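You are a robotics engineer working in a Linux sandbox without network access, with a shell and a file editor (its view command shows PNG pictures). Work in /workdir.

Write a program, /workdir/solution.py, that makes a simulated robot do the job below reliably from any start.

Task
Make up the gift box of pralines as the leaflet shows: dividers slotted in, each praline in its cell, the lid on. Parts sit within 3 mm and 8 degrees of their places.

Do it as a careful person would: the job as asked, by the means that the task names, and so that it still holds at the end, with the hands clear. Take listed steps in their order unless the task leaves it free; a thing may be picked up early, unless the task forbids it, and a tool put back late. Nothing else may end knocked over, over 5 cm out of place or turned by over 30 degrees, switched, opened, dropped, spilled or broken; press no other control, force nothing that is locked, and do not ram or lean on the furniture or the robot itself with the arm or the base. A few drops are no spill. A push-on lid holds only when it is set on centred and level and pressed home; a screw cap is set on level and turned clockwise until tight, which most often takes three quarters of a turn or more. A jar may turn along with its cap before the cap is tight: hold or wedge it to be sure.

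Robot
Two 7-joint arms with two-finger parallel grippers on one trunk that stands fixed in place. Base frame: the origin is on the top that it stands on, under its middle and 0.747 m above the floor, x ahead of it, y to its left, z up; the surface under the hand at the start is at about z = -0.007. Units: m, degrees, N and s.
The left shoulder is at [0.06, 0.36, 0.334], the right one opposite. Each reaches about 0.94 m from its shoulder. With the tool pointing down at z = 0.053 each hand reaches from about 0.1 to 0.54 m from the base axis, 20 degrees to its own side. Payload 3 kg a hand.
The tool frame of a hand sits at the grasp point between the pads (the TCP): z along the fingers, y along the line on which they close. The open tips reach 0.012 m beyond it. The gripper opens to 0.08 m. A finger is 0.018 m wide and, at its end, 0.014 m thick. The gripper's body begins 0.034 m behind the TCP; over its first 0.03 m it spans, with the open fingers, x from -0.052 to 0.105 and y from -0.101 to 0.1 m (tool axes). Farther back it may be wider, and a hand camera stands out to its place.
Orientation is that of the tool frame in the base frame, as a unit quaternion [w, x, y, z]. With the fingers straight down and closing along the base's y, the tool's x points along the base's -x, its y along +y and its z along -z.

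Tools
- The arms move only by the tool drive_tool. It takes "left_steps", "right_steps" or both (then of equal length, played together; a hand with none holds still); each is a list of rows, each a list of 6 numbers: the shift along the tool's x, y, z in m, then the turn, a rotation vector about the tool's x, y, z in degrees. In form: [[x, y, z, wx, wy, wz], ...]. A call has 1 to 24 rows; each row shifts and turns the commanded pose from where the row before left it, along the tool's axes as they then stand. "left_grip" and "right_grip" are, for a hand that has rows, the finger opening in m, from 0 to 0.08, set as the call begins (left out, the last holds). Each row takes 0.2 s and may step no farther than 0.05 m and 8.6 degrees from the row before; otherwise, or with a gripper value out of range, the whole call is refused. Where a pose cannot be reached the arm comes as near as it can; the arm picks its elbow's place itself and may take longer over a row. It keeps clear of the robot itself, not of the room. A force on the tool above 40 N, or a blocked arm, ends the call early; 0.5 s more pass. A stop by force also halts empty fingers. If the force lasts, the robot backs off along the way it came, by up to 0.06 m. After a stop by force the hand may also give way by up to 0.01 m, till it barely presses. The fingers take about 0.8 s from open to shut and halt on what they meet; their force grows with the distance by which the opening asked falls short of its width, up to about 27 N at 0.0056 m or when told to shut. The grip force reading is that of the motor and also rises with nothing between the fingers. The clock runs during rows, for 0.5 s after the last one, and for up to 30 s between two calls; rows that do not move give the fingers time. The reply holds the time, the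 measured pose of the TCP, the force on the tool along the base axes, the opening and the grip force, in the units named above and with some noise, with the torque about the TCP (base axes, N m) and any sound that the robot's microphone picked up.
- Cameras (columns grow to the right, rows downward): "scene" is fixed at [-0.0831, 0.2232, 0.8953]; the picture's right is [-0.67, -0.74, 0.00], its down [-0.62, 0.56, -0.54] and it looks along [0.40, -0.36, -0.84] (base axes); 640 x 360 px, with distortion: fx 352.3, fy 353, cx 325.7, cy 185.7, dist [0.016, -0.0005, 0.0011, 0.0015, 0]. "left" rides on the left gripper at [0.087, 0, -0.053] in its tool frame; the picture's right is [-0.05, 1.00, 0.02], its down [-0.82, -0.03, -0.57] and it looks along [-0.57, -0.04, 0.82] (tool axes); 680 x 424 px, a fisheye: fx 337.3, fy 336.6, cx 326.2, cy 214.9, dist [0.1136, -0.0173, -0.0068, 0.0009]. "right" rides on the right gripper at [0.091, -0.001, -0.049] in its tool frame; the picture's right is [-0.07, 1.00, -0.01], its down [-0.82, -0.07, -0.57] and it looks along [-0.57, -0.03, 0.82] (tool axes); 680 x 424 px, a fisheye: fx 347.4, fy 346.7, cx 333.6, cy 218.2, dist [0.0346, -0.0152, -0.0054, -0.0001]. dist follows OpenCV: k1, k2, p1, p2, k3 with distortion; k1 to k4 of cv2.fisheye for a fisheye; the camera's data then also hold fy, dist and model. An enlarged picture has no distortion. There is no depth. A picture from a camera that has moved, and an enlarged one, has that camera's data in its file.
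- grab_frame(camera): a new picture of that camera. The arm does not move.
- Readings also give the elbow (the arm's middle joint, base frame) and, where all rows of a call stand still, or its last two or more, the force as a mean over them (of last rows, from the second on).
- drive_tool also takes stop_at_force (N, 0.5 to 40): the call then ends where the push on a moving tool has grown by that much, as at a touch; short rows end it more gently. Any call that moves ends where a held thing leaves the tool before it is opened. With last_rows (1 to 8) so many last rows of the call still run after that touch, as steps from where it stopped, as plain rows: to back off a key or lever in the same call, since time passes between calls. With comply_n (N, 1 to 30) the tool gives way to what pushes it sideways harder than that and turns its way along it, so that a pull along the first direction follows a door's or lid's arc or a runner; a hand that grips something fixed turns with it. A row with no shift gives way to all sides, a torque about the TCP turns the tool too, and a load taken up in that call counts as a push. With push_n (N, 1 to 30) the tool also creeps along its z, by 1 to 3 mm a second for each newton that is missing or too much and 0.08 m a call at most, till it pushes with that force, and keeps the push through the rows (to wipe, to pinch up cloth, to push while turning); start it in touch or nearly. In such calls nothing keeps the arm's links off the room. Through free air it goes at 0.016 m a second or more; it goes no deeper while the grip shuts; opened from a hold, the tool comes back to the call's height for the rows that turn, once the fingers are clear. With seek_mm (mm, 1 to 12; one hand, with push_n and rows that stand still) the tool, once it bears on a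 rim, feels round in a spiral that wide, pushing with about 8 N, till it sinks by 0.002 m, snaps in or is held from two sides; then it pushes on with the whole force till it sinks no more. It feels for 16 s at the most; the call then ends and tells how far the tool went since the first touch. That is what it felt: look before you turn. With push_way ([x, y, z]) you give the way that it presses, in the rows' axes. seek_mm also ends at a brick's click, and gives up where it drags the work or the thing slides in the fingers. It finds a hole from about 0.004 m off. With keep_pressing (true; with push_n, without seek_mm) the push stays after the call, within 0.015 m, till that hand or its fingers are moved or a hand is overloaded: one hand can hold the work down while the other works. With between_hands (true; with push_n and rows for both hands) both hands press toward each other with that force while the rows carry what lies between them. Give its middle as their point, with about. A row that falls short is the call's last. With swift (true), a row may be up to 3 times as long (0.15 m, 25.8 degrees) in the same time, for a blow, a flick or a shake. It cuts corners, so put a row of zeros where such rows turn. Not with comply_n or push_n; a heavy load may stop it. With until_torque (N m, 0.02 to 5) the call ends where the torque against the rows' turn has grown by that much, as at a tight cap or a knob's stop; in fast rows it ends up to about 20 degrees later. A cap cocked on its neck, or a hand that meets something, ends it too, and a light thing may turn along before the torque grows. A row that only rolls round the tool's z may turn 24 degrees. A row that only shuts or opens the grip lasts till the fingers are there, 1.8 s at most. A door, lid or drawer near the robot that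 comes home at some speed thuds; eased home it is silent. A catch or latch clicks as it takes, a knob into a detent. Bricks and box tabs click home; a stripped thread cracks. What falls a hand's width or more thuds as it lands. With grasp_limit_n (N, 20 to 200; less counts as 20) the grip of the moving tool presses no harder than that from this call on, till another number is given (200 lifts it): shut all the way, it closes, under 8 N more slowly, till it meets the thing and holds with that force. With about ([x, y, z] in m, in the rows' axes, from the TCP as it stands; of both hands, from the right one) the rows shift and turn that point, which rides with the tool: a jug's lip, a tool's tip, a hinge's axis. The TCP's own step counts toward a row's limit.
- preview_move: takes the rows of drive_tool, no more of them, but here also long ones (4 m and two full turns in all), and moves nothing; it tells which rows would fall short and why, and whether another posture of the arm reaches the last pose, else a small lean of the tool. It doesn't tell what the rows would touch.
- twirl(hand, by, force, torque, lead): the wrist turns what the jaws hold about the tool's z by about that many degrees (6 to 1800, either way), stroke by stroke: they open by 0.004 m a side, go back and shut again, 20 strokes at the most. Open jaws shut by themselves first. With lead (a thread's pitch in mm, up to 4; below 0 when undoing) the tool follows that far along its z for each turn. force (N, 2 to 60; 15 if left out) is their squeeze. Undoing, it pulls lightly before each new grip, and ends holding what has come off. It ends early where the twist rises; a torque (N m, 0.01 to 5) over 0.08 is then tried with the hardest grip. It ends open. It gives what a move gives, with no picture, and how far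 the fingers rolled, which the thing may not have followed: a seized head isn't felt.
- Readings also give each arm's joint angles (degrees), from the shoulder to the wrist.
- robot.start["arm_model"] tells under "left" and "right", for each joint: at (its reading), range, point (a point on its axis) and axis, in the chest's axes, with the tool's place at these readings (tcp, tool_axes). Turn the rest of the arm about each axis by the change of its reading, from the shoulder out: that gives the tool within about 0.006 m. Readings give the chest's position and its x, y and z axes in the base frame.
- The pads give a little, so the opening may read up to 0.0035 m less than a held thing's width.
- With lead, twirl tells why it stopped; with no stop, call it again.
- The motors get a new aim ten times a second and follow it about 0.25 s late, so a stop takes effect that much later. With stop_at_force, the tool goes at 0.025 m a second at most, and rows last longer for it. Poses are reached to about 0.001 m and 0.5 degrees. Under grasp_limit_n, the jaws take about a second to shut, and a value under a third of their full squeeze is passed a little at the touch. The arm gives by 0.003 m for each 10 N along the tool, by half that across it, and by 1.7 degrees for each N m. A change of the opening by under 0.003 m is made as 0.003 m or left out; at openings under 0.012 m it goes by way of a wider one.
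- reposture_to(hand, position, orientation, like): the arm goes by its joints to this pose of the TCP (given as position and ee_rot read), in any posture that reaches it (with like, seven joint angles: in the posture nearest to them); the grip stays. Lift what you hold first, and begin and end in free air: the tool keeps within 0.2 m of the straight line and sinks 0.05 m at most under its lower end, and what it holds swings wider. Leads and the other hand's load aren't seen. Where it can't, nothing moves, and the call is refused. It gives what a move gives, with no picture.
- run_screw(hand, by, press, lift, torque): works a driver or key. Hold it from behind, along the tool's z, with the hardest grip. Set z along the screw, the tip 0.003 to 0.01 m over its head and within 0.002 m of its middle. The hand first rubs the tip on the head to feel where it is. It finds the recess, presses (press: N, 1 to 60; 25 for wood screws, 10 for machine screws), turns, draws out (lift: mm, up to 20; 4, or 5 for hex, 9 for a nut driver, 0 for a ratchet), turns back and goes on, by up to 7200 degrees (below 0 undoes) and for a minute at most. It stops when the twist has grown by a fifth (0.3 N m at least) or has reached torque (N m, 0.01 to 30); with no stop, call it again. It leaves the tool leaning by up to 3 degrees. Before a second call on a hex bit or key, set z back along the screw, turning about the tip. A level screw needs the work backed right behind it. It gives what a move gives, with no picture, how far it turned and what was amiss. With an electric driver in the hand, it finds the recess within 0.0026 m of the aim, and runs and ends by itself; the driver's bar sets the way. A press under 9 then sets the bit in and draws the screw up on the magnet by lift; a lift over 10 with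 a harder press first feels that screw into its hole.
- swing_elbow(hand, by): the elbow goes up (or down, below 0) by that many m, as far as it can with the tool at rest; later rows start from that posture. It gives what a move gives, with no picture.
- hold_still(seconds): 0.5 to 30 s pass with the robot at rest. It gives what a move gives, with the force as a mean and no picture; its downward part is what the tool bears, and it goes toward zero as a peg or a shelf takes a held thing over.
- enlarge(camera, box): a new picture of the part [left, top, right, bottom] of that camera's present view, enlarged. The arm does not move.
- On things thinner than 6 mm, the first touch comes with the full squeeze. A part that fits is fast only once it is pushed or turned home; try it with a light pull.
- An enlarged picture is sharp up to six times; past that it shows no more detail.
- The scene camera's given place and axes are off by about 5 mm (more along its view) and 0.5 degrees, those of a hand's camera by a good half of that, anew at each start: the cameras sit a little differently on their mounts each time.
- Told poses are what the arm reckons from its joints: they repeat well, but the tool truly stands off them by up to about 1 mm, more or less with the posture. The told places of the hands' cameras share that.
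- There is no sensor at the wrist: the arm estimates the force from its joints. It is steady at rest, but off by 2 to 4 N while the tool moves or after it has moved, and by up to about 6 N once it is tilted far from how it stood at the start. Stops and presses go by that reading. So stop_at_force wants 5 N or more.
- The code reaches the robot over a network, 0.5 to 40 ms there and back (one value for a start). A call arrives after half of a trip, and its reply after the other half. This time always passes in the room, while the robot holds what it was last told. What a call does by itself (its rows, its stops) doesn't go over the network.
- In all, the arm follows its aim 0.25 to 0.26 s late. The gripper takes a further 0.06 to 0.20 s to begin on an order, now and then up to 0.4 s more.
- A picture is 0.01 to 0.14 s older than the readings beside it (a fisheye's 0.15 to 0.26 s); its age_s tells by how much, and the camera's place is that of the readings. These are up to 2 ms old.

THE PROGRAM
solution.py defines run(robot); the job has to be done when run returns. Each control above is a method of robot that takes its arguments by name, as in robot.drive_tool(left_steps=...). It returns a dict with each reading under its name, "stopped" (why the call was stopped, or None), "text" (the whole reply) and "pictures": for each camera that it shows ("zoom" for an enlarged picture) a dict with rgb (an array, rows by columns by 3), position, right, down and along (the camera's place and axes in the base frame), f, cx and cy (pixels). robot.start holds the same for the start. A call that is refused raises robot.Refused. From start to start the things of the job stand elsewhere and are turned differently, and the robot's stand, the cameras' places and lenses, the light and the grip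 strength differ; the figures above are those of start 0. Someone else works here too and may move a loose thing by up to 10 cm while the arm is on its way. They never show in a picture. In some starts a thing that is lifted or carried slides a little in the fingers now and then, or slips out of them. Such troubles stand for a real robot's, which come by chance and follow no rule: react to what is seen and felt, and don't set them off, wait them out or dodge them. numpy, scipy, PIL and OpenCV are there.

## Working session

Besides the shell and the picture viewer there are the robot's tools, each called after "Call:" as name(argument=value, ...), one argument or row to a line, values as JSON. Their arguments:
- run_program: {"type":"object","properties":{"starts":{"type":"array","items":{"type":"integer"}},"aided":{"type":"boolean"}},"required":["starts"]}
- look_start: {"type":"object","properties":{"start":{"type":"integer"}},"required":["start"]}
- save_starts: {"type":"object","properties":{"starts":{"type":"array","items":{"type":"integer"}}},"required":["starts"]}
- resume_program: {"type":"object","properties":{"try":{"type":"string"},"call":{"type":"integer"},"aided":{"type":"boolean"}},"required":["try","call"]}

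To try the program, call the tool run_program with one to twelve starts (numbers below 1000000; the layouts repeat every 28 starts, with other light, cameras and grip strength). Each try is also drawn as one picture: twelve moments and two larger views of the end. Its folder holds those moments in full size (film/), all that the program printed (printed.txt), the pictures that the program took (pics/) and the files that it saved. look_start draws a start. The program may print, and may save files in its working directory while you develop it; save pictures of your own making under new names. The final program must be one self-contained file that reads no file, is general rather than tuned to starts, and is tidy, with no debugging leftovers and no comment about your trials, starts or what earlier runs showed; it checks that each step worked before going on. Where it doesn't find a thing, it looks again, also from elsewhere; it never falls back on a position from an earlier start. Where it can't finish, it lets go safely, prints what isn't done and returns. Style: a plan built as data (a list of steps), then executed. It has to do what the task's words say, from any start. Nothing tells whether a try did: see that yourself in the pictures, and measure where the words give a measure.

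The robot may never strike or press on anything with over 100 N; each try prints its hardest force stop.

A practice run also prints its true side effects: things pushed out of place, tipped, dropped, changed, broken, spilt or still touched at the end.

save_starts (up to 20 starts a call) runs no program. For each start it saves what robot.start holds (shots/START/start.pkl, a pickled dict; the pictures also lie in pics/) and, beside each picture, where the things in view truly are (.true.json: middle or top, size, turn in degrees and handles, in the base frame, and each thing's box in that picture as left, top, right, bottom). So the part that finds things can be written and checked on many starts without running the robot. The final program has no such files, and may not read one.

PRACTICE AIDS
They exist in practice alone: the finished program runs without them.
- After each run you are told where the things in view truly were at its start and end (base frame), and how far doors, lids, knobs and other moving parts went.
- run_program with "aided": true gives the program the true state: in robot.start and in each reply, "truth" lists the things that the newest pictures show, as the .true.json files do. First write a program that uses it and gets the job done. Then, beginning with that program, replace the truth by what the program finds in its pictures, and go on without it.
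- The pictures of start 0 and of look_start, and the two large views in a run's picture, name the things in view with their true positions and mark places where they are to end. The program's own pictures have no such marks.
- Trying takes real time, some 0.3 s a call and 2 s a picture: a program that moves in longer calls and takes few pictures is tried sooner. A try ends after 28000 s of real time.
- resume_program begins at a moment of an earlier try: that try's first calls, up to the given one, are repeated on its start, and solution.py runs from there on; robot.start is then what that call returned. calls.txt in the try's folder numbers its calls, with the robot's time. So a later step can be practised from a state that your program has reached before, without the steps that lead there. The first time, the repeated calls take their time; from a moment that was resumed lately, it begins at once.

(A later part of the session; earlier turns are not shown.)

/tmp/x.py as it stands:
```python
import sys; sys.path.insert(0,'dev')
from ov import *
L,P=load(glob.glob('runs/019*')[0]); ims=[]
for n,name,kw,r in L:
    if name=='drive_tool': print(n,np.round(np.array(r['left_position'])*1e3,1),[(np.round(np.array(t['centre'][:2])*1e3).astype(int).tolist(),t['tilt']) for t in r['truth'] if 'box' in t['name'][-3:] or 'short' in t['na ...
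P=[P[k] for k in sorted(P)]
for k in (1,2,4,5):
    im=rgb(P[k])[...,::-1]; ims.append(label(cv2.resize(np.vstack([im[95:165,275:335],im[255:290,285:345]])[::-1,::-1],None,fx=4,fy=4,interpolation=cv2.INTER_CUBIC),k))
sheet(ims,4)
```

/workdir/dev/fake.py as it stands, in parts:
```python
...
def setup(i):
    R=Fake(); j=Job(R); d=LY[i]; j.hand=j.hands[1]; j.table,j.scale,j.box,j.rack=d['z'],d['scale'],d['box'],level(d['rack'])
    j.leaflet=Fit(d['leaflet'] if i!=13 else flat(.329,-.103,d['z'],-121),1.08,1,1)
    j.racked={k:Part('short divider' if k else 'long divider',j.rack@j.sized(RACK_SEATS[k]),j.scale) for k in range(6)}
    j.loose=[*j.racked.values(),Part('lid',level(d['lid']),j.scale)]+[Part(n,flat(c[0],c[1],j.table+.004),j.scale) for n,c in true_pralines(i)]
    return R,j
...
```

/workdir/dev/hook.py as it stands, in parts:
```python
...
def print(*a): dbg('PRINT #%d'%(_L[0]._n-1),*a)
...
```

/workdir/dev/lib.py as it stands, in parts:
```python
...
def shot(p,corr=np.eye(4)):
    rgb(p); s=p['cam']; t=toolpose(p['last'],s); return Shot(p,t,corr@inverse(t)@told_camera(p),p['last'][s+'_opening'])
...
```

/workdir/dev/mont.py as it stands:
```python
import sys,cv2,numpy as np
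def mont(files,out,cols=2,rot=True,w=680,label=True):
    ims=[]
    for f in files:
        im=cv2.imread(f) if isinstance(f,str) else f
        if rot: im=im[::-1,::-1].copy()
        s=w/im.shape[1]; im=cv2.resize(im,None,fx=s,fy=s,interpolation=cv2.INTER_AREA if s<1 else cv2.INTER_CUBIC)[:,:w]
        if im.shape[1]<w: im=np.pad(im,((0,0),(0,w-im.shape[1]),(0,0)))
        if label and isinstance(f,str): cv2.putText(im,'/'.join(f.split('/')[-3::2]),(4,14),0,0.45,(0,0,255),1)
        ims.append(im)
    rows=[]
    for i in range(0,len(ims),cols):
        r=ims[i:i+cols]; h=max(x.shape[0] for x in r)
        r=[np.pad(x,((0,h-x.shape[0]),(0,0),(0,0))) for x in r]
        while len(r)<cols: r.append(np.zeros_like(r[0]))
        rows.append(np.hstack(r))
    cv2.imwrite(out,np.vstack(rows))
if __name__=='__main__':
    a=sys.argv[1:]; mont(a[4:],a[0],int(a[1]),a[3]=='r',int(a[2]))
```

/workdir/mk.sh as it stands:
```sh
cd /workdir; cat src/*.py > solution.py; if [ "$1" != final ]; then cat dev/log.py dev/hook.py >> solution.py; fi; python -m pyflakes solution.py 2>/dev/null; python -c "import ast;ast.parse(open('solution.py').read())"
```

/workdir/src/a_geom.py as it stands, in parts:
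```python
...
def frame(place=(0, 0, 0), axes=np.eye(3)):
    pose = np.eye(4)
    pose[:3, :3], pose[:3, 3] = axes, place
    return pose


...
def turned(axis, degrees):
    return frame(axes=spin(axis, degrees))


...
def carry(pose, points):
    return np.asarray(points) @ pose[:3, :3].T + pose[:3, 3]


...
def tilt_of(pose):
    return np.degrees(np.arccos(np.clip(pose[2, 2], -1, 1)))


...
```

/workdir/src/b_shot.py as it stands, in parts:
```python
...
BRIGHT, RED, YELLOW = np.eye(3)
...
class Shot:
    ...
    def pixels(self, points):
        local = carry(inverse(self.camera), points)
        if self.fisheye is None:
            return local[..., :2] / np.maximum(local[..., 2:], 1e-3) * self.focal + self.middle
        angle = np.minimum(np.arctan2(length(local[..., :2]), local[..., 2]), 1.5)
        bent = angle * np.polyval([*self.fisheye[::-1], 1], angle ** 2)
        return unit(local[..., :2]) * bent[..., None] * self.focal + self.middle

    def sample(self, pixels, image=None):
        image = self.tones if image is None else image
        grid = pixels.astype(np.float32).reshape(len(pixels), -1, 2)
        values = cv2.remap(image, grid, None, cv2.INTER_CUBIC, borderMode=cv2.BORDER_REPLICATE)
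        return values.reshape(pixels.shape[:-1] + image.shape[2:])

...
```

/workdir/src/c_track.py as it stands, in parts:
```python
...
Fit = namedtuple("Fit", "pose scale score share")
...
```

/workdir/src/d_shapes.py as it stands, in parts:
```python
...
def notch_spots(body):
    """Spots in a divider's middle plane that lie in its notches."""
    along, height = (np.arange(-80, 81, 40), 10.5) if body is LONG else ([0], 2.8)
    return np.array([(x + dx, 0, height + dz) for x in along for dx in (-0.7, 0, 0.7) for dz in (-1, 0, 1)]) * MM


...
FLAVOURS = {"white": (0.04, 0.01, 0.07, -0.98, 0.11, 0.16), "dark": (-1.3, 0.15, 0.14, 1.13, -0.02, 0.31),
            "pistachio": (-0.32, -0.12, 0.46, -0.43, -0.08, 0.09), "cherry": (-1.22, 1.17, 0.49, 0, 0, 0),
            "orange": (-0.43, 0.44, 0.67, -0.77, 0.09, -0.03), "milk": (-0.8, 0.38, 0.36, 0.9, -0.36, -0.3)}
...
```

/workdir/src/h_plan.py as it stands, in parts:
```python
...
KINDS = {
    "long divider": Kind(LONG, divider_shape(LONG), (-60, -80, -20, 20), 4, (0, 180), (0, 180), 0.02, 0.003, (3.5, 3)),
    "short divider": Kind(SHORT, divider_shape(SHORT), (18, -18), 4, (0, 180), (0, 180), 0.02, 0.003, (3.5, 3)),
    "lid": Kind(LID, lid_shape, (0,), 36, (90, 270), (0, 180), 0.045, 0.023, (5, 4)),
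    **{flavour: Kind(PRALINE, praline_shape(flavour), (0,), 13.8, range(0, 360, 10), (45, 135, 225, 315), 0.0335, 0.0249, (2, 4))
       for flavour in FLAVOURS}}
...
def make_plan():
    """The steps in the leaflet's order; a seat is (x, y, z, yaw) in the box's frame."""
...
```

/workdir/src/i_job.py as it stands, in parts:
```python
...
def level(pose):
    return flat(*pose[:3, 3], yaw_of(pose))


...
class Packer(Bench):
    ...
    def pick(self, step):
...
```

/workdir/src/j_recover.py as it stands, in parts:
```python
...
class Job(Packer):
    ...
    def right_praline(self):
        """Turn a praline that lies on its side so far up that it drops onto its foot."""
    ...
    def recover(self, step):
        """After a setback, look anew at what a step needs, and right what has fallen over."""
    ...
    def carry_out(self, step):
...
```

```bash
cd /workdir; cat src/i_job.py
```

```text
# ---------------------------------------------------------------- keeping track of the work

HIGH, RISE = 0.38, 0.045
REST = np.array([-35.0, -25, 0, 140, 0, 65, -35])
AHEAD, LEFT, RIGHT = (0.35, 0.08), (0.38, 0.36), (0.3, -0.25)
LOOKOUTS = (AHEAD, LEFT, RIGHT, (0.55, 0.2), (0.45, -0.4), (0.3, 0.55), (0.25, -0.5), (0.55, -0.1))


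class Part:
    def __init__(self, name, pose, scale):
        self.name, self.kind, self.pose, self.body = name, KINDS[name], pose, KINDS[name].body * scale


def level(pose):
    return flat(*pose[:3, 3], yaw_of(pose))


class Bench:
    """The two hands, and where the things were last seen."""

    def __init__(self, robot):
        self.hands = [Hand(robot, side) for side in ("left", "right")]
        self.hand = self.hands[0]
        self.table, self.scale, self.tray, self.box_lost = 0.0, 1.0, RIGHT, False
        self.box = self.rack = self.leaflet = self.stray = None
        self.loose, self.racked, self.done = [], dict.fromkeys(range(len(RACK_SEATS))), []

    def sized(self, pose):
        return frame(pose[:3, 3] * self.scale, pose[:3, :3])

    def seat(self, step):
        return self.sized(flat(*step.seat))

    def other(self, hand):
        return self.hands[hand is self.hands[0]]

    def things(self, but=None):
        """The box and the parts in and round it, but for one, as (pose, blocks)."""
        parts = [(part.pose, part.name) for part in self.loose if part is not but]
        parts += [(self.box @ self.seat(step), step.name) for step in self.done]
        things = [(pose, np.array([KINDS[name].body] + [BOW] * (name == "lid"))) for pose, name in parts]
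        return [(pose, blocks * self.scale) for pose, blocks in [(self.box, BOX_SIDES), *things] if pose is not None]

    def room(self, hand, beside=None):
        """What an arm has to keep clear of; the other arm is at rest by the time it works, unless its posture is given."""
        things = [(pose, [body * self.scale]) for pose, body in ((self.box, block(131, 51, 0, 17.5)), (self.rack, BOARD)) if pose is not None]
        if self.leaflet is not None:
            things.append((self.leaflet.pose @ LEAFLET_FACE, [LEAFLET * self.leaflet.scale * [1.02, 1.02, 35]]))
        if beside is None:
            beside = self.other(hand).posture if hand is self.hand else REST
        return Room(hand.side, beside, self.table, things + self.things(), hand.balked)

    def take_up(self, hand):
        """Work with this hand from now on; the other one goes out of the way."""
        if hand is not self.hand:
            self.hand.travel(REST, self.room(self.hand))
            self.hand = hand
        if hand.mount is hand.told_mount and hand.held is None:
            hand.calibrate()

    def handiest(self, hand, poses, rise, bias=0, beside=None):
        """The awkwardness, the posture and the number of the pose that a hand gets over most easily; bias favours the first poses."""
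        room, best = self.room(hand, beside), (np.inf, None, None)
        for k, pose in enumerate(poses):
            if bias * k > best[0]:
                break
            q, cost = room.stances(pose, rise)
            cost += bias * k + length(q - hand.posture) / 100
            if cost.min(initial=np.inf) < best[0]:
                best = cost.min(), q[cost.argmin()], k
        return best

    def go_over(self, poses, rise, bias=0):
        """Bring the hand over one of the poses, and tell its number."""
        for _ in range(4):
            _, posture, k = self.handiest(self.hand, poses, rise, bias)
            if posture is not None and self.hand.travel(posture, self.room(self.hand)):
                return k
        raise Setback(f"the {self.hand.side} hand does not get over the place")

    def send_over(self, poses, rise, bias=0):
        """The same, with whichever empty hand does it more easily."""
        costs = [np.inf if hand.held else self.handiest(hand, poses, rise, bias)[0] + (hand is not self.hand) for hand in self.hands]
        if min(costs) == np.inf:
            raise Setback("no hand gets over the place")
        self.take_up(self.hands[np.argmin(costs)])
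        return self.go_over(poses, rise, bias)

    def view(self, place, distance, yaws=range(-90, 91, 30), leans=(-3, -15)):
        """A picture of a place, as a rule from nearly straight above it."""
        cameras = [flat(*place[:2], self.table, yaw) @ DOWN @ turned(1, lean) @ turned(2, 90) @ frame((0, 0.15 * distance, -distance))
                   for yaw in yaws for lean in leans]
        self.send_over(cameras @ inverse(self.hand.mount), 0)
        self.hand.grip(0.08)
        shot = self.hand.look()
        if self.leaflet is not None:
            shot.screens.append((self.leaflet.pose @ LEAFLET_FACE, [LEAFLET * self.leaflet.scale]))
        return shot

    def views(self, *places, distance=0.45):
        """Pictures from high up, first of the given places, then all over the table."""
        for place in dict.fromkeys([*(tuple(place[:2]) for place in places), *LOOKOUTS]):
            try:
                yield self.view(place, distance), place
            except Setback as setback:
                print(f"A view was left out: {setback}.")

    def on_table(self, fit):
        return flat(*fit.pose[:2, 3], self.table, yaw_of(fit.pose))

    def survey(self):
        for hand in self.hands:
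            hand.move(raised(hand.pose, max(HIGH - hand.pose[2, 3], 0)))
        self.take_up(self.other(self.hand))
        fits = []
        for y in (-0.17, -0.35, 0.02):
            fits.append(find_leaflet(self.view((0.56, y), 0.58, (0,), (-28, -33)), self.table - 0.005))
            if is_good(fits[-1], 0.53):
                break
        self.leaflet = best_of(fits)
        self.find_box()
        self.find_dividers()
        self.find_lid()
        self.find_pralines()

    def find_box(self):
        """Find the box; the first time, two views of it also give the things' scale and the table's height."""
        for shot, place in self.views(AHEAD if self.box is None else self.box[:2, 3]):
            fit = find_flat(shot, BOX_STENCIL, box_outline, 0.012, self.table, self.scale, place, 0.25)
            if not is_good(fit, 0.35):
                continue
            heights = []
            for distance in (0.45, 0.22)[self.box is not None:]:
                shot = self.view(fit.pose[:2, 3], distance)
                shot = self.hand.look_closer(shot, carry(fit.pose, corners_of(FLANGE) * fit.scale))
                fit = track([shot], box_shape, level(fit.pose), fit.scale, [4, 4, 10, 0.4, 0.4, 1, 0])
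                heights.append((shot.eye[2], (shot.eye[2] - fit.pose[2, 3]) / fit.scale))
            if not is_good(fit, 0.45):
                continue
            if self.box is None:
                self.scale, self.table = np.polyfit(*np.transpose(heights)[::-1], 1)
            about_face = self.box is not None and self.box[:3, 0] @ fit.pose[:3, 0] < 0
            self.box, self.box_lost = self.on_table(fit) @ turned(2, 180 * about_face), False
            return
        raise Setback("the box was not found")

    def find_dividers(self):
        seats, known = list(self.racked), self.rack
        for shot, place in self.views(LEFT if known is None else known[:2, 3]):
            scope = (place, 0.3, range(0, 360, 4)) if known is None else (known[:2, 3], 0.12, yaw_of(known) + np.arange(-32, 33, 4))
            fit = find_flat(shot, rack_stencil(seats), rack_shape(seats), 0.014, self.table, self.scale, *scope)
            if is_good(fit, 0.42):
                self.loose = [part for part in self.loose if "divider" not in part.name]
                self.rack = self.on_table(fit)
                self.racked = {k: Part("short divider" if k else "long divider", self.rack @ self.sized(RACK_SEATS[k]), self.scale) for k in seats}
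                self.loose += self.racked.values()
                return
        raise Setback("the dividers were not found")

    def note_rack(self, pose):
        self.rack = level(pose)
        for k, divider in self.racked.items():
            divider.pose = level(pose @ self.sized(RACK_SEATS[k]))

    def find_lid(self):
        for shot, place in self.views(*[part.pose[:2, 3] for part in self.loose if part.name == "lid"], LEFT):
            fit = find_flat(shot, LID_STENCIL, lid_shape, 0.03, self.table, self.scale, place, 0.33)
            if is_good(fit, 0.7):
                self.loose = [part for part in self.loose if part.name != "lid"] + [Part("lid", self.on_table(fit), self.scale)]
                return
        raise Setback("the lid was not found")

    def find_pralines(self):
        wanted = {flavour: 2 - [step.name for step in self.done].count(flavour) for flavour in FLAVOURS}
        found = []
        for shot, place in self.views(self.tray, np.add(self.tray, (0.08, -0.08))):
            shot.screens.append((self.box, [block(127, 47, 0, 31) * self.scale]))
            found += find_pralines(shot, self.table + TRAY_FLOOR, self.scale, place, 0.33)
            pralines, least = [], 0
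            for sureness, flavour, pose in sorted(found, key=lambda entry: -entry[0]):
                if ([part.name for part in pralines].count(flavour) < wanted[flavour]
                        and all(apart(pose, part.pose)[0] > 0.018 for part in pralines)):
                    pralines, least = pralines + [Part(flavour, pose, self.scale)], sureness
            self.loose = [part for part in self.loose if part.name not in FLAVOURS] + pralines
            if len(pralines) == sum(wanted.values()) and least > 0.55:
                self.tray = np.median([part.pose[:2, 3] for part in pralines], 0)
                return

    def strike_off(self, part):
        self.loose = [other for other in self.loose if other is not part]
        self.racked = {k: divider for k, divider in self.racked.items() if divider is not part}


# ---------------------------------------------------------------- taking a part and putting it in

ALONG_PADS = np.array([1, 0, 1, 0, 1, 0])
LEANS = (0, 12, -10, 22, -18, 32, 42, -26, 50)


def hold(along, tips, lean):
    """The tool's pose in the frame of a part that it holds across its length, with the finger tips at a height."""
    tool = DOWN @ turned(1, lean) @ frame((0, 0, -6 * MM))
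    lowest = carry(tool, np.array([[5, 0, 12.4], [9, 0, 9.5], [-5, 0, 12.4], [-9, 0, 9.5]]) * MM)[:, 2].min()
    return frame((along, 0, tips - lowest)) @ tool


class Packer(Bench):
    def __init__(self, robot):
        super().__init__(robot)
        self.drawn = set()

    def holds(self, kind, lean):
        return [hold(along * MM * self.scale, kind.tips * MM * self.scale, lean) for along in kind.holds]

    def finger_room(self, part, tool, others):
        """How far the open fingers stay from the pralines round a part."""
        middles = [pose[:3, 3] + [0, 0, 0.02] for pose in others if apart(pose, part.pose)[0] > 0.015]
        local = np.abs(carry(inverse(tool), np.reshape(middles, (-1, 3))))
        beyond = np.abs(local[:, :2] - [0, part.kind.gape * self.scale / 2 + 0.007]) - [0.009, 0.007]
        return length(np.maximum(beyond, 0)).min(initial=1) - 0.013 * self.scale

    def choose(self, step):
        """The handiest way to do a step: the part, the hand, its pose in the part's frame and its posture."""
        kind, seat = KINDS[step.name], self.box @ self.seat(step)
        parts = [self.stray] if self.stray else [part for part in self.loose if part.name == step.name]
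        pralines = [part.pose for part in self.loose if part.name in FLAVOURS]
        pralines += [self.box @ self.seat(done) for done in self.done if done.name in FLAVOURS]
        options = sorted(((abs(lean) / 12 + 0.4 * k + 0.5 * (hand is not self.hand), hand, grasp) for hand in self.hands
                          for lean in LEANS for k, grasp in enumerate(self.holds(kind, lean))), key=lambda option: option[0])
        least, best = np.inf, None
        for penalty, hand, grasp in options:
            if penalty + 1.5 > least:
                break
            room = self.room(hand)
            ends, end_cost = map(np.concatenate, zip(*(room.stances(seat @ turned(2, kind.turns[0] + turn) @ grasp, RISE) for turn in kind.seat_turns)))
            if penalty + end_cost.min(initial=np.inf) + 1.5 >= least:
                continue
            for part, turn in itertools.product(parts, kind.turns):
                tool = part.pose @ turned(2, turn) @ grasp
                crowding = max(0.007 - self.finger_room(part, tool, pralines), 0) / 0.002
                q, cost = room.stances(tool, RISE)
                cost += penalty + crowding ** 2 + length(q - hand.posture) / 250 + (end_cost + length(q[:, None] - ends) / 120).min(1)
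                if cost.min(initial=np.inf) < least:
                    least, best = cost.min(), (part, hand, turned(2, turn) @ grasp, q[cost.argmin()])
        if best is None:
            raise Setback(f"no hand reaches both a {step.name} and its place")
        return best

    def leeway(self, pose):
        """The most room, up to what is enough, that a hand can have as it holds a short divider at a pose."""
        kind, best = KINDS["short divider"], 0
        rooms = [Room(hand.side, REST, self.table, []) for hand in self.hands]
        for grasp, turn, room in itertools.product([grasp for lean in LEANS for grasp in self.holds(kind, lean)], kind.turns, rooms):
            if best < 0.012:
                best = room.gaps(room.stances(pose @ turned(2, turn) @ grasp, RISE)[0]).min((1, 2)).max(initial=best)
        return min(best, 0.012)

    def make_room(self, name, carrier, seats):
        """Where the rack or the box stands too near the robot, draw it away, once, by the divider held in it."""
        def merit(shift):
            return min(self.leeway(carrier @ frame((shift, 0, 0)) @ self.sized(seat)) for seat in seats) - 0.05 * abs(shift)

        if name in self.drawn or not seats or merit(0) > 0.007:
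            return carrier
        self.drawn.add(name)
        shift = frame(max((0.025, -0.025, 0.04, -0.04), key=merit) * carrier[:3, 0])
        self.hand.move(shift @ self.hand.aim, pace=0.003, stop_at_force=10)
        return shift @ carrier

    def see_part(self, shot, part):
        """Bring a loose part's pose up to date."""
        if part in self.racked.values():
            fit = track([shot], rack_shape(list(self.racked)), self.rack, self.scale, [3, 3, 1, 0.3, 0.3, 1, 0])
            if fit.score > 0.45:
                return self.note_rack(fit.pose)
        else:
            fit = track([shot], part.kind.shape, part.pose, self.scale, [3, 3, 2, 0.3, 0.3, 0 if part.name in FLAVOURS else 1, 0], self.things(part))
            if fit.score > 0.5:
                part.pose = level(fit.pose) if tilt_of(fit.pose) < 4 else fit.pose
                return
        raise Setback(f"the {part.name} is not where it was")

    def see_held(self, shot):
        """Measure how the part lies in the hand; it can only have slid along the pads."""
        hand = self.hand
        shape = moved(hand.held.kind.shape, frame(inverse(hand.grasp)[:3, 3] / self.scale, hand.grasp[:3, :3].T))
        slide = nudge(step_of(hand.in_hand @ hand.grasp) * ALONG_PADS)
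        slack = [2, 0.3, 2, 0.1, 3, 0.2, 0] if hand.held.name in FLAVOURS else [1, 0.3, 0.7, 0.1, 0.4, 0.2, 0]
        fit = track([shot], shape, shot.tool @ slide, self.scale, slack)
        hand.in_hand = (inverse(shot.tool) @ fit.pose if fit.score > 0.4 else slide) @ inverse(hand.grasp)

    def see_box(self, shot, *screens):
        fit = track([shot], box_shape, self.box, self.scale, [2, 2, 1, 0.3, 0.3, 1, 0], [*self.things()[1:], *screens])
        self.box_lost = fit.score < 0.45
        if self.box_lost:
            raise Setback("the box is not where it was")
        self.box = level(fit.pose)
        return fit.pose

    def close_on(self, part, grasp):
        hand = self.hand
        if part.name in FLAVOURS:
            hand.pinch(part.kind.width * self.scale)
        else:
            hand.grip(0)
        if not hand.is_holding():
            self.stray = part
            raise Setback(f"the fingers missed the {part.name}")
        self.strike_off(part)
        hand.held, hand.grasp, hand.in_hand = part, grasp, inverse(hand.pose) @ part.pose

    def pick(self, step):
        part, hand, grasp, posture = self.choose(step)
        self.take_up(hand)
        hand.grip(part.kind.gape * self.scale)
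        if not hand.travel(posture, self.room(hand)):
            self.go_over([part.pose @ grasp], RISE)
        for rise in (RISE, 0.02):
            hand.move(raised(part.pose @ grasp, rise))
            self.see_part(hand.look(), part)
        hand.move(part.pose @ grasp, pace=0.005, stop_at_force=7)
        if apart(hand.pose, part.pose @ grasp)[0] > 0.003:
            raise Setback(f"the fingers met something over the {part.name}")
        from_rack, turn = part in self.racked.values(), turned(2, yaw_of(grasp) - part.kind.turns[0] - 180)
        part.pose = part.pose @ turn
        self.close_on(part, inverse(turn) @ grasp)
        if abs(hand.opening - part.kind.width) > 0.001 + 0.2 * part.kind.width:
            self.let_go()
            raise Setback(f"the {part.name} lay askew between the fingers")
        if from_rack and part.name == "short divider":
            self.note_rack(self.make_room("rack", self.rack, [RACK_SEATS[k] for k in (1, 5) if k in self.racked]))
        hand.move(raised(hand.aim, RISE), pace=0.01)
        self.see_held(hand.look())

    def way_in(self, part):
        """A part's poses in its seat's frame as it goes in. A divider's near end goes in first, up to the wall."""
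        rim = (RIM - FLOOR) * self.scale
        if "divider" not in part.name:
            return [frame((0, 0, rim + 0.006)), frame((0, 0, -0.001 * (part.name == "lid")))]
        heel, up = frame((part.body[0, 0], 0, 0)), 7 if part.name == "short divider" else 3.5
        return [frame((shift * MM, 0, height)) @ heel @ turned(1, -lean) @ inverse(heel) for shift, height, lean in (
            (2.2, rim + 0.005, up), (2.2, rim - 0.005, up), (2, rim - 0.005, up), (-0.5, rim - 0.005, up),
            (-1, rim - 0.005, 0), (-0.5, -0.001, 0))]

    def put_in(self, seat):
        """Line the held part up by eye and lower it into its seat; tell how far short of it it ends."""
        hand, part = self.hand, self.hand.held
        box, way = self.box, self.way_in(part)
        for pose in (frame((0, 0, RISE)), way[0]):
            hand.move(box @ seat @ pose @ inverse(hand.in_hand), pace=0.01)
            shot = hand.look()
            self.see_held(shot)
            box = self.see_box(shot, (shot.tool @ hand.in_hand, [part.body]))
        tools = box @ seat @ way @ inverse(hand.in_hand)
        hand.move(*tools, pace=0.002, stop_at_force=7)
        if part.name == "lid" and hand.pose[2, 3] - tools[-1][2, 3] < 0.01:
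            hand.move(raised(tools[-1], -0.008), pace=0.002, stop_at_force=20)
        if not hand.is_holding():
            raise Setback(f"the {part.name} slipped out")
        return (inverse(box @ seat) @ hand.pose @ hand.in_hand)[2, 3]

    def let_go(self):
        """Open the hand and draw it up; until it is seen in its seat, the part counts as stray."""
        hand = self.hand
        if hand.held is not None:
            self.stray, hand.held = hand.held, None
            self.stray.pose = hand.pose @ hand.in_hand
            self.loose.append(self.stray)
        hand.grip(hand.opening + 0.01)
        hand.move(raised(hand.aim, RISE), pace=0.01)

    def place(self, step):
        hand, part = self.hand, self.hand.held
        seats = [self.seat(step) @ turned(2, turn) for turn in part.kind.seat_turns]
        seat = seats[self.go_over(self.box @ seats @ inverse(hand.in_hand), RISE)]
        if all(self.put_in(seat @ frame((x * MM, y * MM, 0))) > 0.004 for x, y in ((0, 0), (0.5, 1), (-0.5, -1))):
            raise Setback(f"the {part.name} did not go down into its place")
        if step.name == "long divider":
            self.box = self.make_room("box", self.box, [flat(x * CELL, 0, FLOOR, 90) for x in (-2, 2)])
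        self.let_go()

    def check(self, step, lenience):
        """See that the part that was let go sits in its seat."""
        part, seat = self.stray, self.seat(step)
        shot = self.hand.look() if step.name in FLAVOURS else self.view(carry(self.box @ seat, (0, 0.08, 0)), 0.22)
        box, screens = (self.box, []) if step.name == "lid" else (self.see_box(shot), self.things(part))
        fit = track([shot], part.kind.shape, box @ seat, self.scale, [1.5, 1.5, 1, 0.5, 0.5, 0.5, 0], screens)
        off = (inverse(box @ seat) @ fit.pose)[:3, 3] / MM
        if fit.score < 0.4 or np.greater((length(off[:2]), off[2]), np.add(part.kind.play, lenience)).any():
            raise Setback(f"the {part.name} does not sit in its place")
        self.strike_off(part)
        self.stray = None
        self.done.append(step)
```

```bash
cd /workdir; cat src/j_recover.py; cat dev/hook.py; cat dev/log.py
```

```text
# ---------------------------------------------------------------- making up for setbacks

# Ways to hold a divider, as (share of the distance to its end, lean); the first leave most room for the other hand.
END_WAYS = [(-1, -17), (1, 40), (-1, -8), (-1, 0), (1, 25), *itertools.product((1, -0.7, 0.7, -0.35, 0.35, 0), (0, 22))]
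# Ways to right a praline, as (turn of the hand, its lean as it takes it, its lean as it sets it down).
RIGHTING_WAYS = [(0, 45, -20), (180, -20, 45), (180, -10, 50), (0, 33, -24), (180, 0, 52), (0, 0, 0)]


def end_holds(part, tips, ways):
    end = min(part.body[1, 0] - 0.007, 0.09)
    return [turned(2, turn) @ hold(share * end, tips, lean) for share, lean in ways for turn in (0, 180)]


class Job(Packer):
    def bare_spots(self, part):
        """Level poses on the open table that leave room round a part and lie near the box, the best first."""
        spots = np.array([flat(x, y, self.table, yaw) for x in np.arange(0.26, 0.53, 0.02)
                          for y in np.arange(-0.44, 0.45, 0.02) for yaw in range(0, 360, 20) if np.hypot(x, y) < 0.57])
        lines = spots[:, None, :3, 3] + np.linspace(*part.body[:, :1], 9) * spots[:, None, :3, 0]
        berths = [(other.pose, [TRAY_BERTH]) for other in self.loose if other.name in FLAVOURS] + [(self.leaflet.pose, [LEAFLET_BERTH])]
        room = np.min([room.clearance(lines) for room in (self.room(self.hand), Room(self.hand.side, REST, self.table, berths))], (0, 2))
        reach = length(spots[:, :3, 3] - SHOULDER * MIRROR[self.hand.side])
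        cost = 0.05 * length(spots[:, :2, 3] - [0.38, self.box[1, 3]]) + np.maximum(reach - 0.7, 0) - np.minimum(room - part.body[1, 1], 0.05)
        return spots[np.argsort(cost)[np.arange(100) + np.arange(100) ** 2 // 20]]

    def come_down(self, tool, part):
        """Go down to a pose over the table, and on to a touch unless the part is frail."""
        self.hand.move(raised(tool, 0.025))
        self.hand.move(raised(tool, 0 if part.name in FLAVOURS else -0.004), pace=0.004, stop_at_force=6)

    def set_down(self):
        """Stand what the hand holds on the open table. A divider first settles between loose fingers."""
        hand = self.hand
        tools = self.bare_spots(hand.held) @ hand.grasp
        self.come_down(tools[self.go_over(tools, RISE, 0.1)], hand.held)
        if hand.opening < 0.005:
            hand.grip(hand.opening + 0.0035)
            hand.grip(0)
        self.let_go()

    def find_stray(self, step):
        """Look for the stray part, however it lies, first where it was last; then measure it from three sides."""
        part = self.stray
        middle = frame(part.body.mean(0))
        screens = [(pose, np.sort(blocks, 1) + [[-1.5 * MM], [1.5 * MM]]) for pose, blocks in self.things(part) if part.name != "lid"]
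        for shot, place in self.views(part.pose[:2, 3], distance=0.35):
            shot.screens += screens
            fit = find_fallen(shot, part, [part.pose @ middle, self.box @ self.seat(step) @ middle], self.table, self.scale, place)
            if merit_of(fit) < 0.4:
                continue
            shots, corners = [], carry(fit.pose @ inverse(middle), corners_of(part.body))
            for side in (0, 1, -1):
                with contextlib.suppress(Setback):
                    shot = self.view(carry(level(fit.pose), (0, 0.09 * side, 0)), 0.24) if side else shot
                    shots.append(self.hand.look_closer(shot, corners, 25))
            fit = best_of(track_fallen(shots, part, fit.pose @ turned(0, roll), self.scale, 3, screens) for roll in (0, 30, -30, 90))
            if merit_of(fit) > 0.4:
                part.pose = right_way_round(shots, part, fit) @ inverse(middle)
                self.strike_off(part)
                self.loose.append(part)
                return
        raise Setback(f"the {part.name} was not found again")

    def take_fallen(self, foot, holds):
        """Take the stray part in the first handy hold that leaves room for the fingers, and tell its number."""
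        part = self.stray
        gape = part.kind.gape * self.scale
        fingers = np.mgrid[-1:1:7j, -1:1:17j, 0:1:2j].T * [0.009, gape / 2 + 0.014, 0.01]
        clearance = Room(self.hand.side, REST, self.table, self.things(part)).clearance
        roomy = [k for k, grasp in enumerate(holds) if clearance(carry(foot @ grasp, fingers)).min() > 0.001]
        k = roomy[self.send_over([foot @ holds[k] for k in roomy], RISE, 0.6)]
        self.hand.grip(gape)
        self.come_down(foot @ holds[k], part)
        self.close_on(part, holds[k])
        self.hand.in_hand = inverse(foot @ holds[k]) @ part.pose
        self.hand.move(raised(self.hand.aim, RISE), pace=0.01)
        return k

    def hand_over(self):
        """Hold a divider upright by its edges, for the other hand to take it by its faces, if it can get there."""
        giver, taker, part = self.hand, self.other(self.hand), self.hand.held
        holds, options = end_holds(part, 4 * MM, END_WAYS[:2]), []
        for place in itertools.product((0.3, 0.42), (-0.1, 0.1), (0.22, 0.34), range(0, 360, 30)):
            cost, posture, _ = self.handiest(giver, [flat(*place) @ inverse(giver.in_hand)], 0)
            if posture is not None:
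                options.append((cost + self.handiest(taker, flat(*place) @ holds, RISE, beside=posture)[0], posture))
        if not any(cost < 18 and giver.travel(posture, self.room(giver)) for cost, posture in sorted(options, key=lambda option: option[0])[:4]):
            return
        meeting, self.hand = giver.pose @ giver.in_hand, taker
        taker.grip(0.026)
        grasp = holds[self.go_over(meeting @ holds, RISE)]
        taker.move(raised(meeting @ grasp, 0.025), meeting @ grasp, pace=0.005)
        part.pose = meeting
        self.close_on(part, grasp)
        giver.held = None
        giver.grip(0.03)
        giver.move(giver.aim @ frame((0, 0, -RISE)), pace=0.01)
        giver.travel(REST, self.room(giver, taker.posture))

    def right_divider(self):
        part = self.stray
        ridge = flat(*carry(part.pose, part.body.mean(0)), yaw_of(part.pose)) @ turned(1, -np.degrees(np.arcsin(part.pose[2, 0])))
        lie = inverse(ridge) @ part.pose
        foot = ridge @ frame((0, 0, carry(lie, corners_of(part.body))[:, 2].min()))
        part.pose = ridge @ turned(0, -90 * np.sign(lie[1, 2])) @ frame(-part.body.mean(0))
        self.take_fallen(foot, end_holds(part, 0, END_WAYS))
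        if self.hand.opening > 0.011:
            self.hand_over()
        elif lie[2, 2] < 0:
            self.hand.grasp = turned(0, 18) @ self.hand.grasp
        self.set_down()

    def right_praline(self):
        """Turn a praline that lies on its side so far up that it drops onto its foot."""
        part = self.stray
        foot = raised(level(part.pose @ frame((0, 0, 0.02 * self.scale)) @ turned(1, -90)), -0.013)
        turn, _, lean = RIGHTING_WAYS[self.take_fallen(foot, [turned(2, turn) @ hold(0, 0.006, lean) for turn, lean, _ in RIGHTING_WAYS])]
        grasp = turned(2, turn) @ hold(0, 0, lean)
        lowest = carry(grasp @ self.hand.in_hand, np.vstack([SWEET, rings((12.4, 0))]) * self.scale)[:, 2].min()
        self.hand.grasp = raised(grasp, 0.001 - lowest)
        self.set_down()

    def draw_back(self):
        self.hand.pause()
        if self.hand.held and self.hand.is_holding():
            self.hand.move(raised(self.hand.aim, RISE), pace=0.01)
        else:
            self.let_go()

    def empty_hands(self):
        for hand in self.hands:
            if hand.held:
                self.take_up(hand)
                self.set_down()

    def recover(self, step):
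        """After a setback, look anew at what a step needs, and right what has fallen over."""
        self.draw_back()
        holder = self.hand
        if self.box_lost and holder.held:
            with contextlib.suppress(Setback):
                self.find_box()
                return self.take_up(holder)
        self.empty_hands()
        if self.box_lost:
            self.find_box()
        if self.stray is None:
            return (self.find_pralines if step.name in FLAVOURS else self.find_lid if step.name == "lid" else self.find_dividers)()
        for _ in range(4):
            self.find_stray(step)
            if tilt_of(self.stray.pose) < 25 or step.name == "lid":
                return
            (self.right_praline if step.name in FLAVOURS else self.right_divider)()
        raise Setback(f"the {step.name} does not stand up")

    def carry_out(self, step):
        for attempt in range(6):
            try:
                if attempt:
                    self.recover(step)
                if not self.hand.held:
                    self.pick(step)
                self.place(step)
                return self.check(step, 0.3 * attempt)
            except Setback as setback:
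                print(f"Setback with the {step.name}: {setback}.")
        raise Setback(f"the {step.name} could not be put in its place")


def run(robot):
    job, plan = Job(robot), make_plan()
    try:
        job.survey()
        for step in plan:
            job.carry_out(step)
    except Setback as setback:
        print(f"Stopped, as {setback}. Not done: {', '.join(step.name for step in plan if step not in job.done)}.")
        for ending in (job.draw_back, job.empty_hands, job.let_go):
            with contextlib.suppress(Setback):
                ending()


# ======== dev hooks
import pickle, time, traceback
_DBG=open('dbg.txt','w')
_print=print
def dbg(*a): _print(*a,file=_DBG,flush=True)
def _ps(f): return 'p %s yaw %.2f tilt %s s %.4f score %.2f share %.2f'%((f.pose[:3,3]*1000).round(1),yaw_of(f.pose),np.degrees(f.pose[:2,2]).round(2),f.scale,f.score,f.share)
np.set_printoptions(suppress=True,linewidth=200,precision=4)
_track,_L=track,[None]
def _marks(shot,shape,f,screens=()):
    pc=shape(carry(inverse(f.pose),shot.eye)/f.scale); pc=pc[shot.sees(carry(f.pose,pc[:,:3]*f.scale),screens)]
    if len(pc)<8: return None
    _,st,of=Trace(shot,pc,lambda p,m=0: carry(f.pose,p*f.scale)).profiles()
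    return carry(f.pose,pc[:,:3]*f.scale),(st*np.exp(-.5*(of/1.2)**2)).max(1)
def track(shots,shape,pose,scale,slack,screens=()):
    import sys
    f=_track(shots,shape,pose,scale,slack,screens); fr=sys._getframe(1); shot=shots[-1]
    while fr.f_code.co_name in ('<genexpr>','<listcomp>','best_of','<lambda>','track_fallen'): fr=fr.f_back
    who=fr.f_code.co_name
    if not who.startswith('find_') or who in('find_box','find_stray'):
        dbg('   #%d'%(_L[0]._n-1),who,_ps(f) if who not in('see_held','check') else '%s score %.2f share %.2f'%((step_of(inverse(shot.tool if who=='see_held' else pose)@f.pose)*[1e3,1e3,1e3,1,1,1]).round(1),f.score,f.share))
        with open('fits.pkl','ab') as o: pickle.dump((_L[0]._n-1,who,pose,scale,slack,tuple(f),shot.camera,shot.tool,shot.opening,_marks(shot,shape,f,screens)),o)
    return f
def _wrap(cls,name):
    old=getattr(cls,name)
    def new(self,*a,**k):
        dbg('#%d %s %s'%(_L[0]._n,name,' '.join(x.name for x in a if isinstance(x,(Step,Part)))),'cpu %.0f'%time.process_time())
        try: r=old(self,*a,**k)
        except Setback as e:
            dbg('!! #%d %s: %s'%(_L[0]._n-1,name,e)); raise
        if name=='survey': dbg('scale %.4f table %.4f'%(self.scale,self.table),'leaflet',_ps(self.leaflet),[p.name[:2] for p in self.loose])
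        if name=='make_room' and apart(r,a[1])[0]>.001: dbg('!! shifted %.3f'%apart(r,a[1])[0])
        if name=='choose': dbg('   ',r[1].side,r[0].pose[:3,3],'lean %.0f'%np.degrees(np.arcsin(r[2][2,0])),r[3].round())
        return r
    setattr(cls,name,new)
for _n in ('survey','pick','place','check','put_in','choose','recover','find_box','find_dividers','find_lid','find_pralines','right_divider','right_praline','hand_over','find_stray','set_down','make_room'):
    if hasattr(Job,_n): _wrap(Job,_n)
_run=globals().get('run')
def run(robot):
    _L[0]=robot=Logged(robot)
    try: _run(robot)
    except Exception as e:
        _print('END:',repr(e)[:80]); dbg(traceback.format_exc())
    for c in ('left','right','scene'): robot.grab_frame(camera=c)
    dbg('END cpu %.0f'%time.process_time())
def print(*a): dbg('PRINT #%d'%(_L[0]._n-1),*a)
_is_good=is_good
def is_good(fit,score):
    import sys
    dbg('   #%d'%(_L[0]._n-1),'good?',sys._getframe(1).f_code.co_name,_ps(fit)[:90] if fit.pose is not None else None); return _is_good(fit,score)
import pickle
class Logged:
    def __init__(s,robot):
        s._r=robot; s.start=robot.start; s.Refused=robot.Refused; s.log=[]; s._n=0
        s._add('start',{},robot.start)
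    def _add(s,name,kw,r):
        r=dict(r); r['pictures']={c:{k:v for k,v in p.items() if k!='rgb'} for c,p in r.get('pictures',{}).items()}
        with open('log.pkl','ab') as f: pickle.dump((s._n,name,kw,r),f)
        s._n+=1
    def __getattr__(s,name):
        def call(**kw):
            try: r=getattr(s._r,name)(**kw)
            except s.Refused as e:
                s._add(name,kw,{'refused':str(e)}); raise
            s._add(name,kw,r); return r
        return call
```

```bash
cd /workdir; cat >> src/e_find.py <<'E'
def right_way_round(shots, part, fit):
    """A divider's outline is the same upside down; its notches tell which way it lies."""
    if "divider" not in part.name:
        return fit.pose
    poses = [fit.pose @ turned(0, roll) for roll in (0, 180)]
    if abs(fit.pose[2, 2]) > 0.85:
        return min(poses, key=tilt_of)
    notches = notch_spots(part.kind.body) * fit.scale - part.body.mean(0)
    return min(poses, key=lambda pose: sum(shot.sample(shot.pixels(carry(pose, notches))).mean(0) @ (YELLOW + 0.3 * BRIGHT) for shot in shots))


E
tail -30 src/e_find.py; cat dev/x.py; cat dev/fake.py
```

```text
    line = np.linspace(*part.body * [0.9, 0, 0], 20)
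    return 1.0 if part.name == "lid" else np.clip((shot.colour(carry(pose, line)) @ YELLOW - 0.2) / 0.45, 0, 1.2)


def find_fallen(shot, part, guesses, table, scale, around):
    """The best fit of a part that may lie anyhow, at the guessed poses or anywhere round a place."""
    if part.name in FLAVOURS:
        lies = [np.eye(4), *(turned(2, yaw) @ turned(1, 95) for yaw in range(0, 360, 60))]
        more = [frame(spot) @ lie for spot in round_spots(shot, table + 0.016, around, 0.24)[:10] for lie in lies]
    elif part.name == "lid":
        more = [raised(pose, drop) for pose in likely_poses(shot, LID_STENCIL, table + 0.035, around, 0.15) for drop in (-0.016, -0.004)]
    else:
        half = part.body[1, 0] / MM
        bars = likely_poses(shot, [(-half - 9, half + 9, -15, 15, 0), (-half, half, -6, 6, 1)], table + 0.01, around, 0.24, count=8)
        more = [pose @ turned(0, roll) for pose in bars for roll in (0, 90)]
    fits = [track_fallen([shot], part, guess, scale, 6) for guess in guesses + more]
    return best_of(fit._replace(score=fit.score * colour_match(shot, part, fit.pose)) for fit in fits)


def right_way_round(shots, part, fit):
    """A divider's outline is the same upside down; its notches tell which way it lies."""
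    if "divider" not in part.name:
        return fit.pose
    poses = [fit.pose @ turned(0, roll) for roll in (0, 180)]
    if abs(fit.pose[2, 2]) > 0.85:
        return min(poses, key=tilt_of)
    notches = notch_spots(part.kind.body) * fit.scale - part.body.mean(0)
    return min(poses, key=lambda pose: sum(shot.sample(shot.pixels(carry(pose, notches))).mean(0) @ (YELLOW + 0.3 * BRIGHT) for shot in shots))


from fake import *
import lib
R,j=setup(9); P=make_plan()
for step in (P[1],P[7],P[-1]):
    R.width=KINDS[step.name].width*j.scale; j.pick(step); j.recover(step); part=j.stray; print(step.name,part.pose[:3,3],tilt_of(part.pose))
    if step.name in FLAVOURS:
        part.pose=part.pose@frame((0,0,.013))@turned(1,95)@frame((0,0,-.013)); j.right_praline(); print(part.pose[:3,3],tilt_of(part.pose),j.table); part.pose=level(part.pose)
    j.carry_out(step)
"""kinematic fake robot: the real job code, with fits that return their priors.  fake.py [layouts]"""
from lib import *
import lib
from multiprocessing import Pool
from t_dry import true_pralines, LY
class Fake:
    class Refused(Exception): pass
    def __init__(s):
        s.q={k:REST.copy() for k in MIRROR}; s.aim={k:tool_pose(k,REST) for k in MIRROR}; s.o={k:.08 for k in MIRROR}; s.f={k:0 for k in MIRROR}; s.width=.003; s.n=0; s.short=0
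        st=pickle.load(open('shots/0/start.pkl','rb')); s.pic=st['pictures']; s.mount={k:inverse(toolpose(st,k))@told_camera(s.pic[k]) for k in MIRROR}; s.start=s.reply()
    def reply(s):
        r={'stopped':None}; s.n+=1
        for k in MIRROR:
            T=tool_pose(k,s.q[k]); x,y,z,w=Rotation.from_matrix(T[:3,:3]).as_quat()
            r.update({k+'_position':T[:3,3],k+'_ee_rot':[w,x,y,z],k+'_joint angles':s.q[k].copy(),k+'_opening':s.o[k],k+'_finger_force':s.f[k]})
        return r
    def hold_still(s,**k): return s.reply()
    def reposture_to(s,hand,position,orientation,like): s.q[hand]=np.array(like); s.aim[hand]=tool_pose(hand,like); return s.reply()
    def drive_tool(s,**kw):
        for k in MIRROR:
            rows=np.array(kw.get(k+'_steps',np.zeros((0,6)))); assert len(rows)<=24 and (length(rows[:,:3])<=.05).all() and (length(rows[:,3:])<=8.6).all()
            for row in rows:
                s.aim[k]=s.aim[k]@nudge(row)
                for _ in range(3):
                    T=tool_pose(k,s.q[k]); e=np.r_[s.aim[k][:3,3]-T[:3,3],Rotation.from_matrix(s.aim[k][:3,:3]@T[:3,:3].T).as_rotvec()]
                    s.q[k]=np.clip(s.q[k]+np.degrees(np.linalg.pinv(jacobian(k,s.q[k]))@e),*LIMITS.T)
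            if k+'_grip' in kw: s.o[k]=max(kw[k+'_grip'],s.width); s.f[k]=20*(kw[k+'_grip']<s.width)
        return s.reply()
    def grab_frame(s,camera):
        C=tool_pose(camera,s.q[camera])@s.mount[camera]; s.n+=1
        return {'pictures':{camera:dict(s.pic[camera],position=C[:3,3],right=C[:3,0],down=C[:3,1],along=C[:3,2])}}
    def enlarge(s,camera,box): return {'pictures':{'zoom':s.grab_frame(camera)['pictures'][camera]}}
lib.track=lambda shots,shape,pose,scale,slack,screens=(): Fit(pose,scale,1.,1.)
def setup(i):
    R=Fake(); j=Job(R); d=LY[i]; j.hand=j.hands[1]; j.table,j.scale,j.box,j.rack=d['z'],d['scale'],d['box'],level(d['rack'])
    j.leaflet=Fit(d['leaflet'] if i!=13 else flat(.329,-.103,d['z'],-121),1.08,1,1)
    j.racked={k:Part('short divider' if k else 'long divider',j.rack@j.sized(RACK_SEATS[k]),j.scale) for k in range(6)}
    j.loose=[*j.racked.values(),Part('lid',level(d['lid']),j.scale)]+[Part(n,flat(c[0],c[1],j.table+.004),j.scale) for n,c in true_pralines(i)]
    return R,j
def one(i):
    t0=time.process_time(); R,j=setup(i); out=[]
    for step in make_plan()[:int(os.environ.get('N',99))]:
        R.width=KINDS[step.name].width*j.scale
        try:
            j.pick(step); h=j.hand; g=h.grasp; j.place(step); j.check(step,0)
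            out.append(h.side[0]+('%d'%round(-np.degrees(np.arcsin(-g[2,0])))).replace('0','',int(abs(g[2,0])<.01)))
        except Setback as e:
            out.append('!'+str(e)[4:30]+'!'); j.hand.held=None; j.stray=None
    return '%2d %s | %s balked %d calls %d cpu %.0f'%(i,''.join(out),j.drawn or '',sum(len(h.balked) for h in j.hands),R.n,time.process_time()-t0)
if __name__=='__main__':
    for t in Pool(2).map(one,[int(a) for a in sys.argv[1:]] or range(28),1): print(t)
```

```bash
cd /workdir; sh mk.sh; (timeout 280 python dev/x.py 2>&1 | tail -12 | head -c 2500) & (N=3 timeout 280 python dev/fake.py 9 2>&1 | tail -8 | head -c 1500); wait
```

```text
 9 rrr |  balked 0 calls 84 cpu 2
  File "/workdir/src/j_recover.py", line 153, in recover
    (self.right_praline if step.name in FLAVOURS else self.right_divider)()
    ~~~~~~~~~~~~~~~~~~~~~~~~~~~~~~~~~~~~~~~~~~~~~~~~~~~~~~~~~~~~~~~~~~~~~^^
  File "/workdir/src/j_recover.py", line 117, in right_praline
    turn, _, lean = RIGHTING_WAYS[self.take_fallen(foot, [turned(2, turn) @ hold(0, 0.006, lean) for turn, lean, _ in RIGHTING_WAYS])]
                                  ~~~~~~~~~~~~~~~~^^^^^^^^^^^^^^^^^^^^^^^^^^^^^^^^^^^^^^^^^^^^^^^^^^^^^^^^^^^^^^^^^^^^^^^^^^^^^^^^^^^
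  File "/workdir/src/j_recover.py", line 71, in take_fallen
    k = roomy[self.send_over([foot @ holds[k] for k in roomy], RISE, 0.6)]
              ~~~~~~~~~~~~~~^^^^^^^^^^^^^^^^^^^^^^^^^^^^^^^^^^^^^^^^^^^^^
  File "/workdir/src/i_job.py", line 85, in send_over
    raise Setback("no hand gets over the place")
lib.Setback: no hand gets over the place
```

```bash
cd /workdir; cat > dev/x.py <<'E'
from fake import *
import lib
lib.find_fallen=lambda shot,part,guesses,table,scale,around: Fit(guesses[0],scale,1.,1.)
R,j=setup(9); P=make_plan()
for step in (P[1],P[7],P[-1]):
    R.width=KINDS[step.name].width*j.scale; j.pick(step); j.recover(step); part=j.stray; print(step.name,part.pose[:3,3],tilt_of(part.pose))
    if step.name in FLAVOURS:
        part.pose=part.pose@frame((0,0,.013))@turned(1,95)@frame((0,0,-.013)); j.right_praline(); print(part.pose[:3,3],tilt_of(part.pose),j.table); part.pose=level(part.pose)
    j.carry_out(step)
E
timeout 280 python dev/x.py 2>&1 | tail -12 | head -c 2500
```

```text
short divider [ 0.44   0.12  -0.011] 1.7075472925031877e-06
white [ 0.48   0.12  -0.007] 0.0
[0.4716 0.12   0.0003] 30.00000000000003 -0.007
lid [ 0.46   0.3   -0.011] 0.0
```

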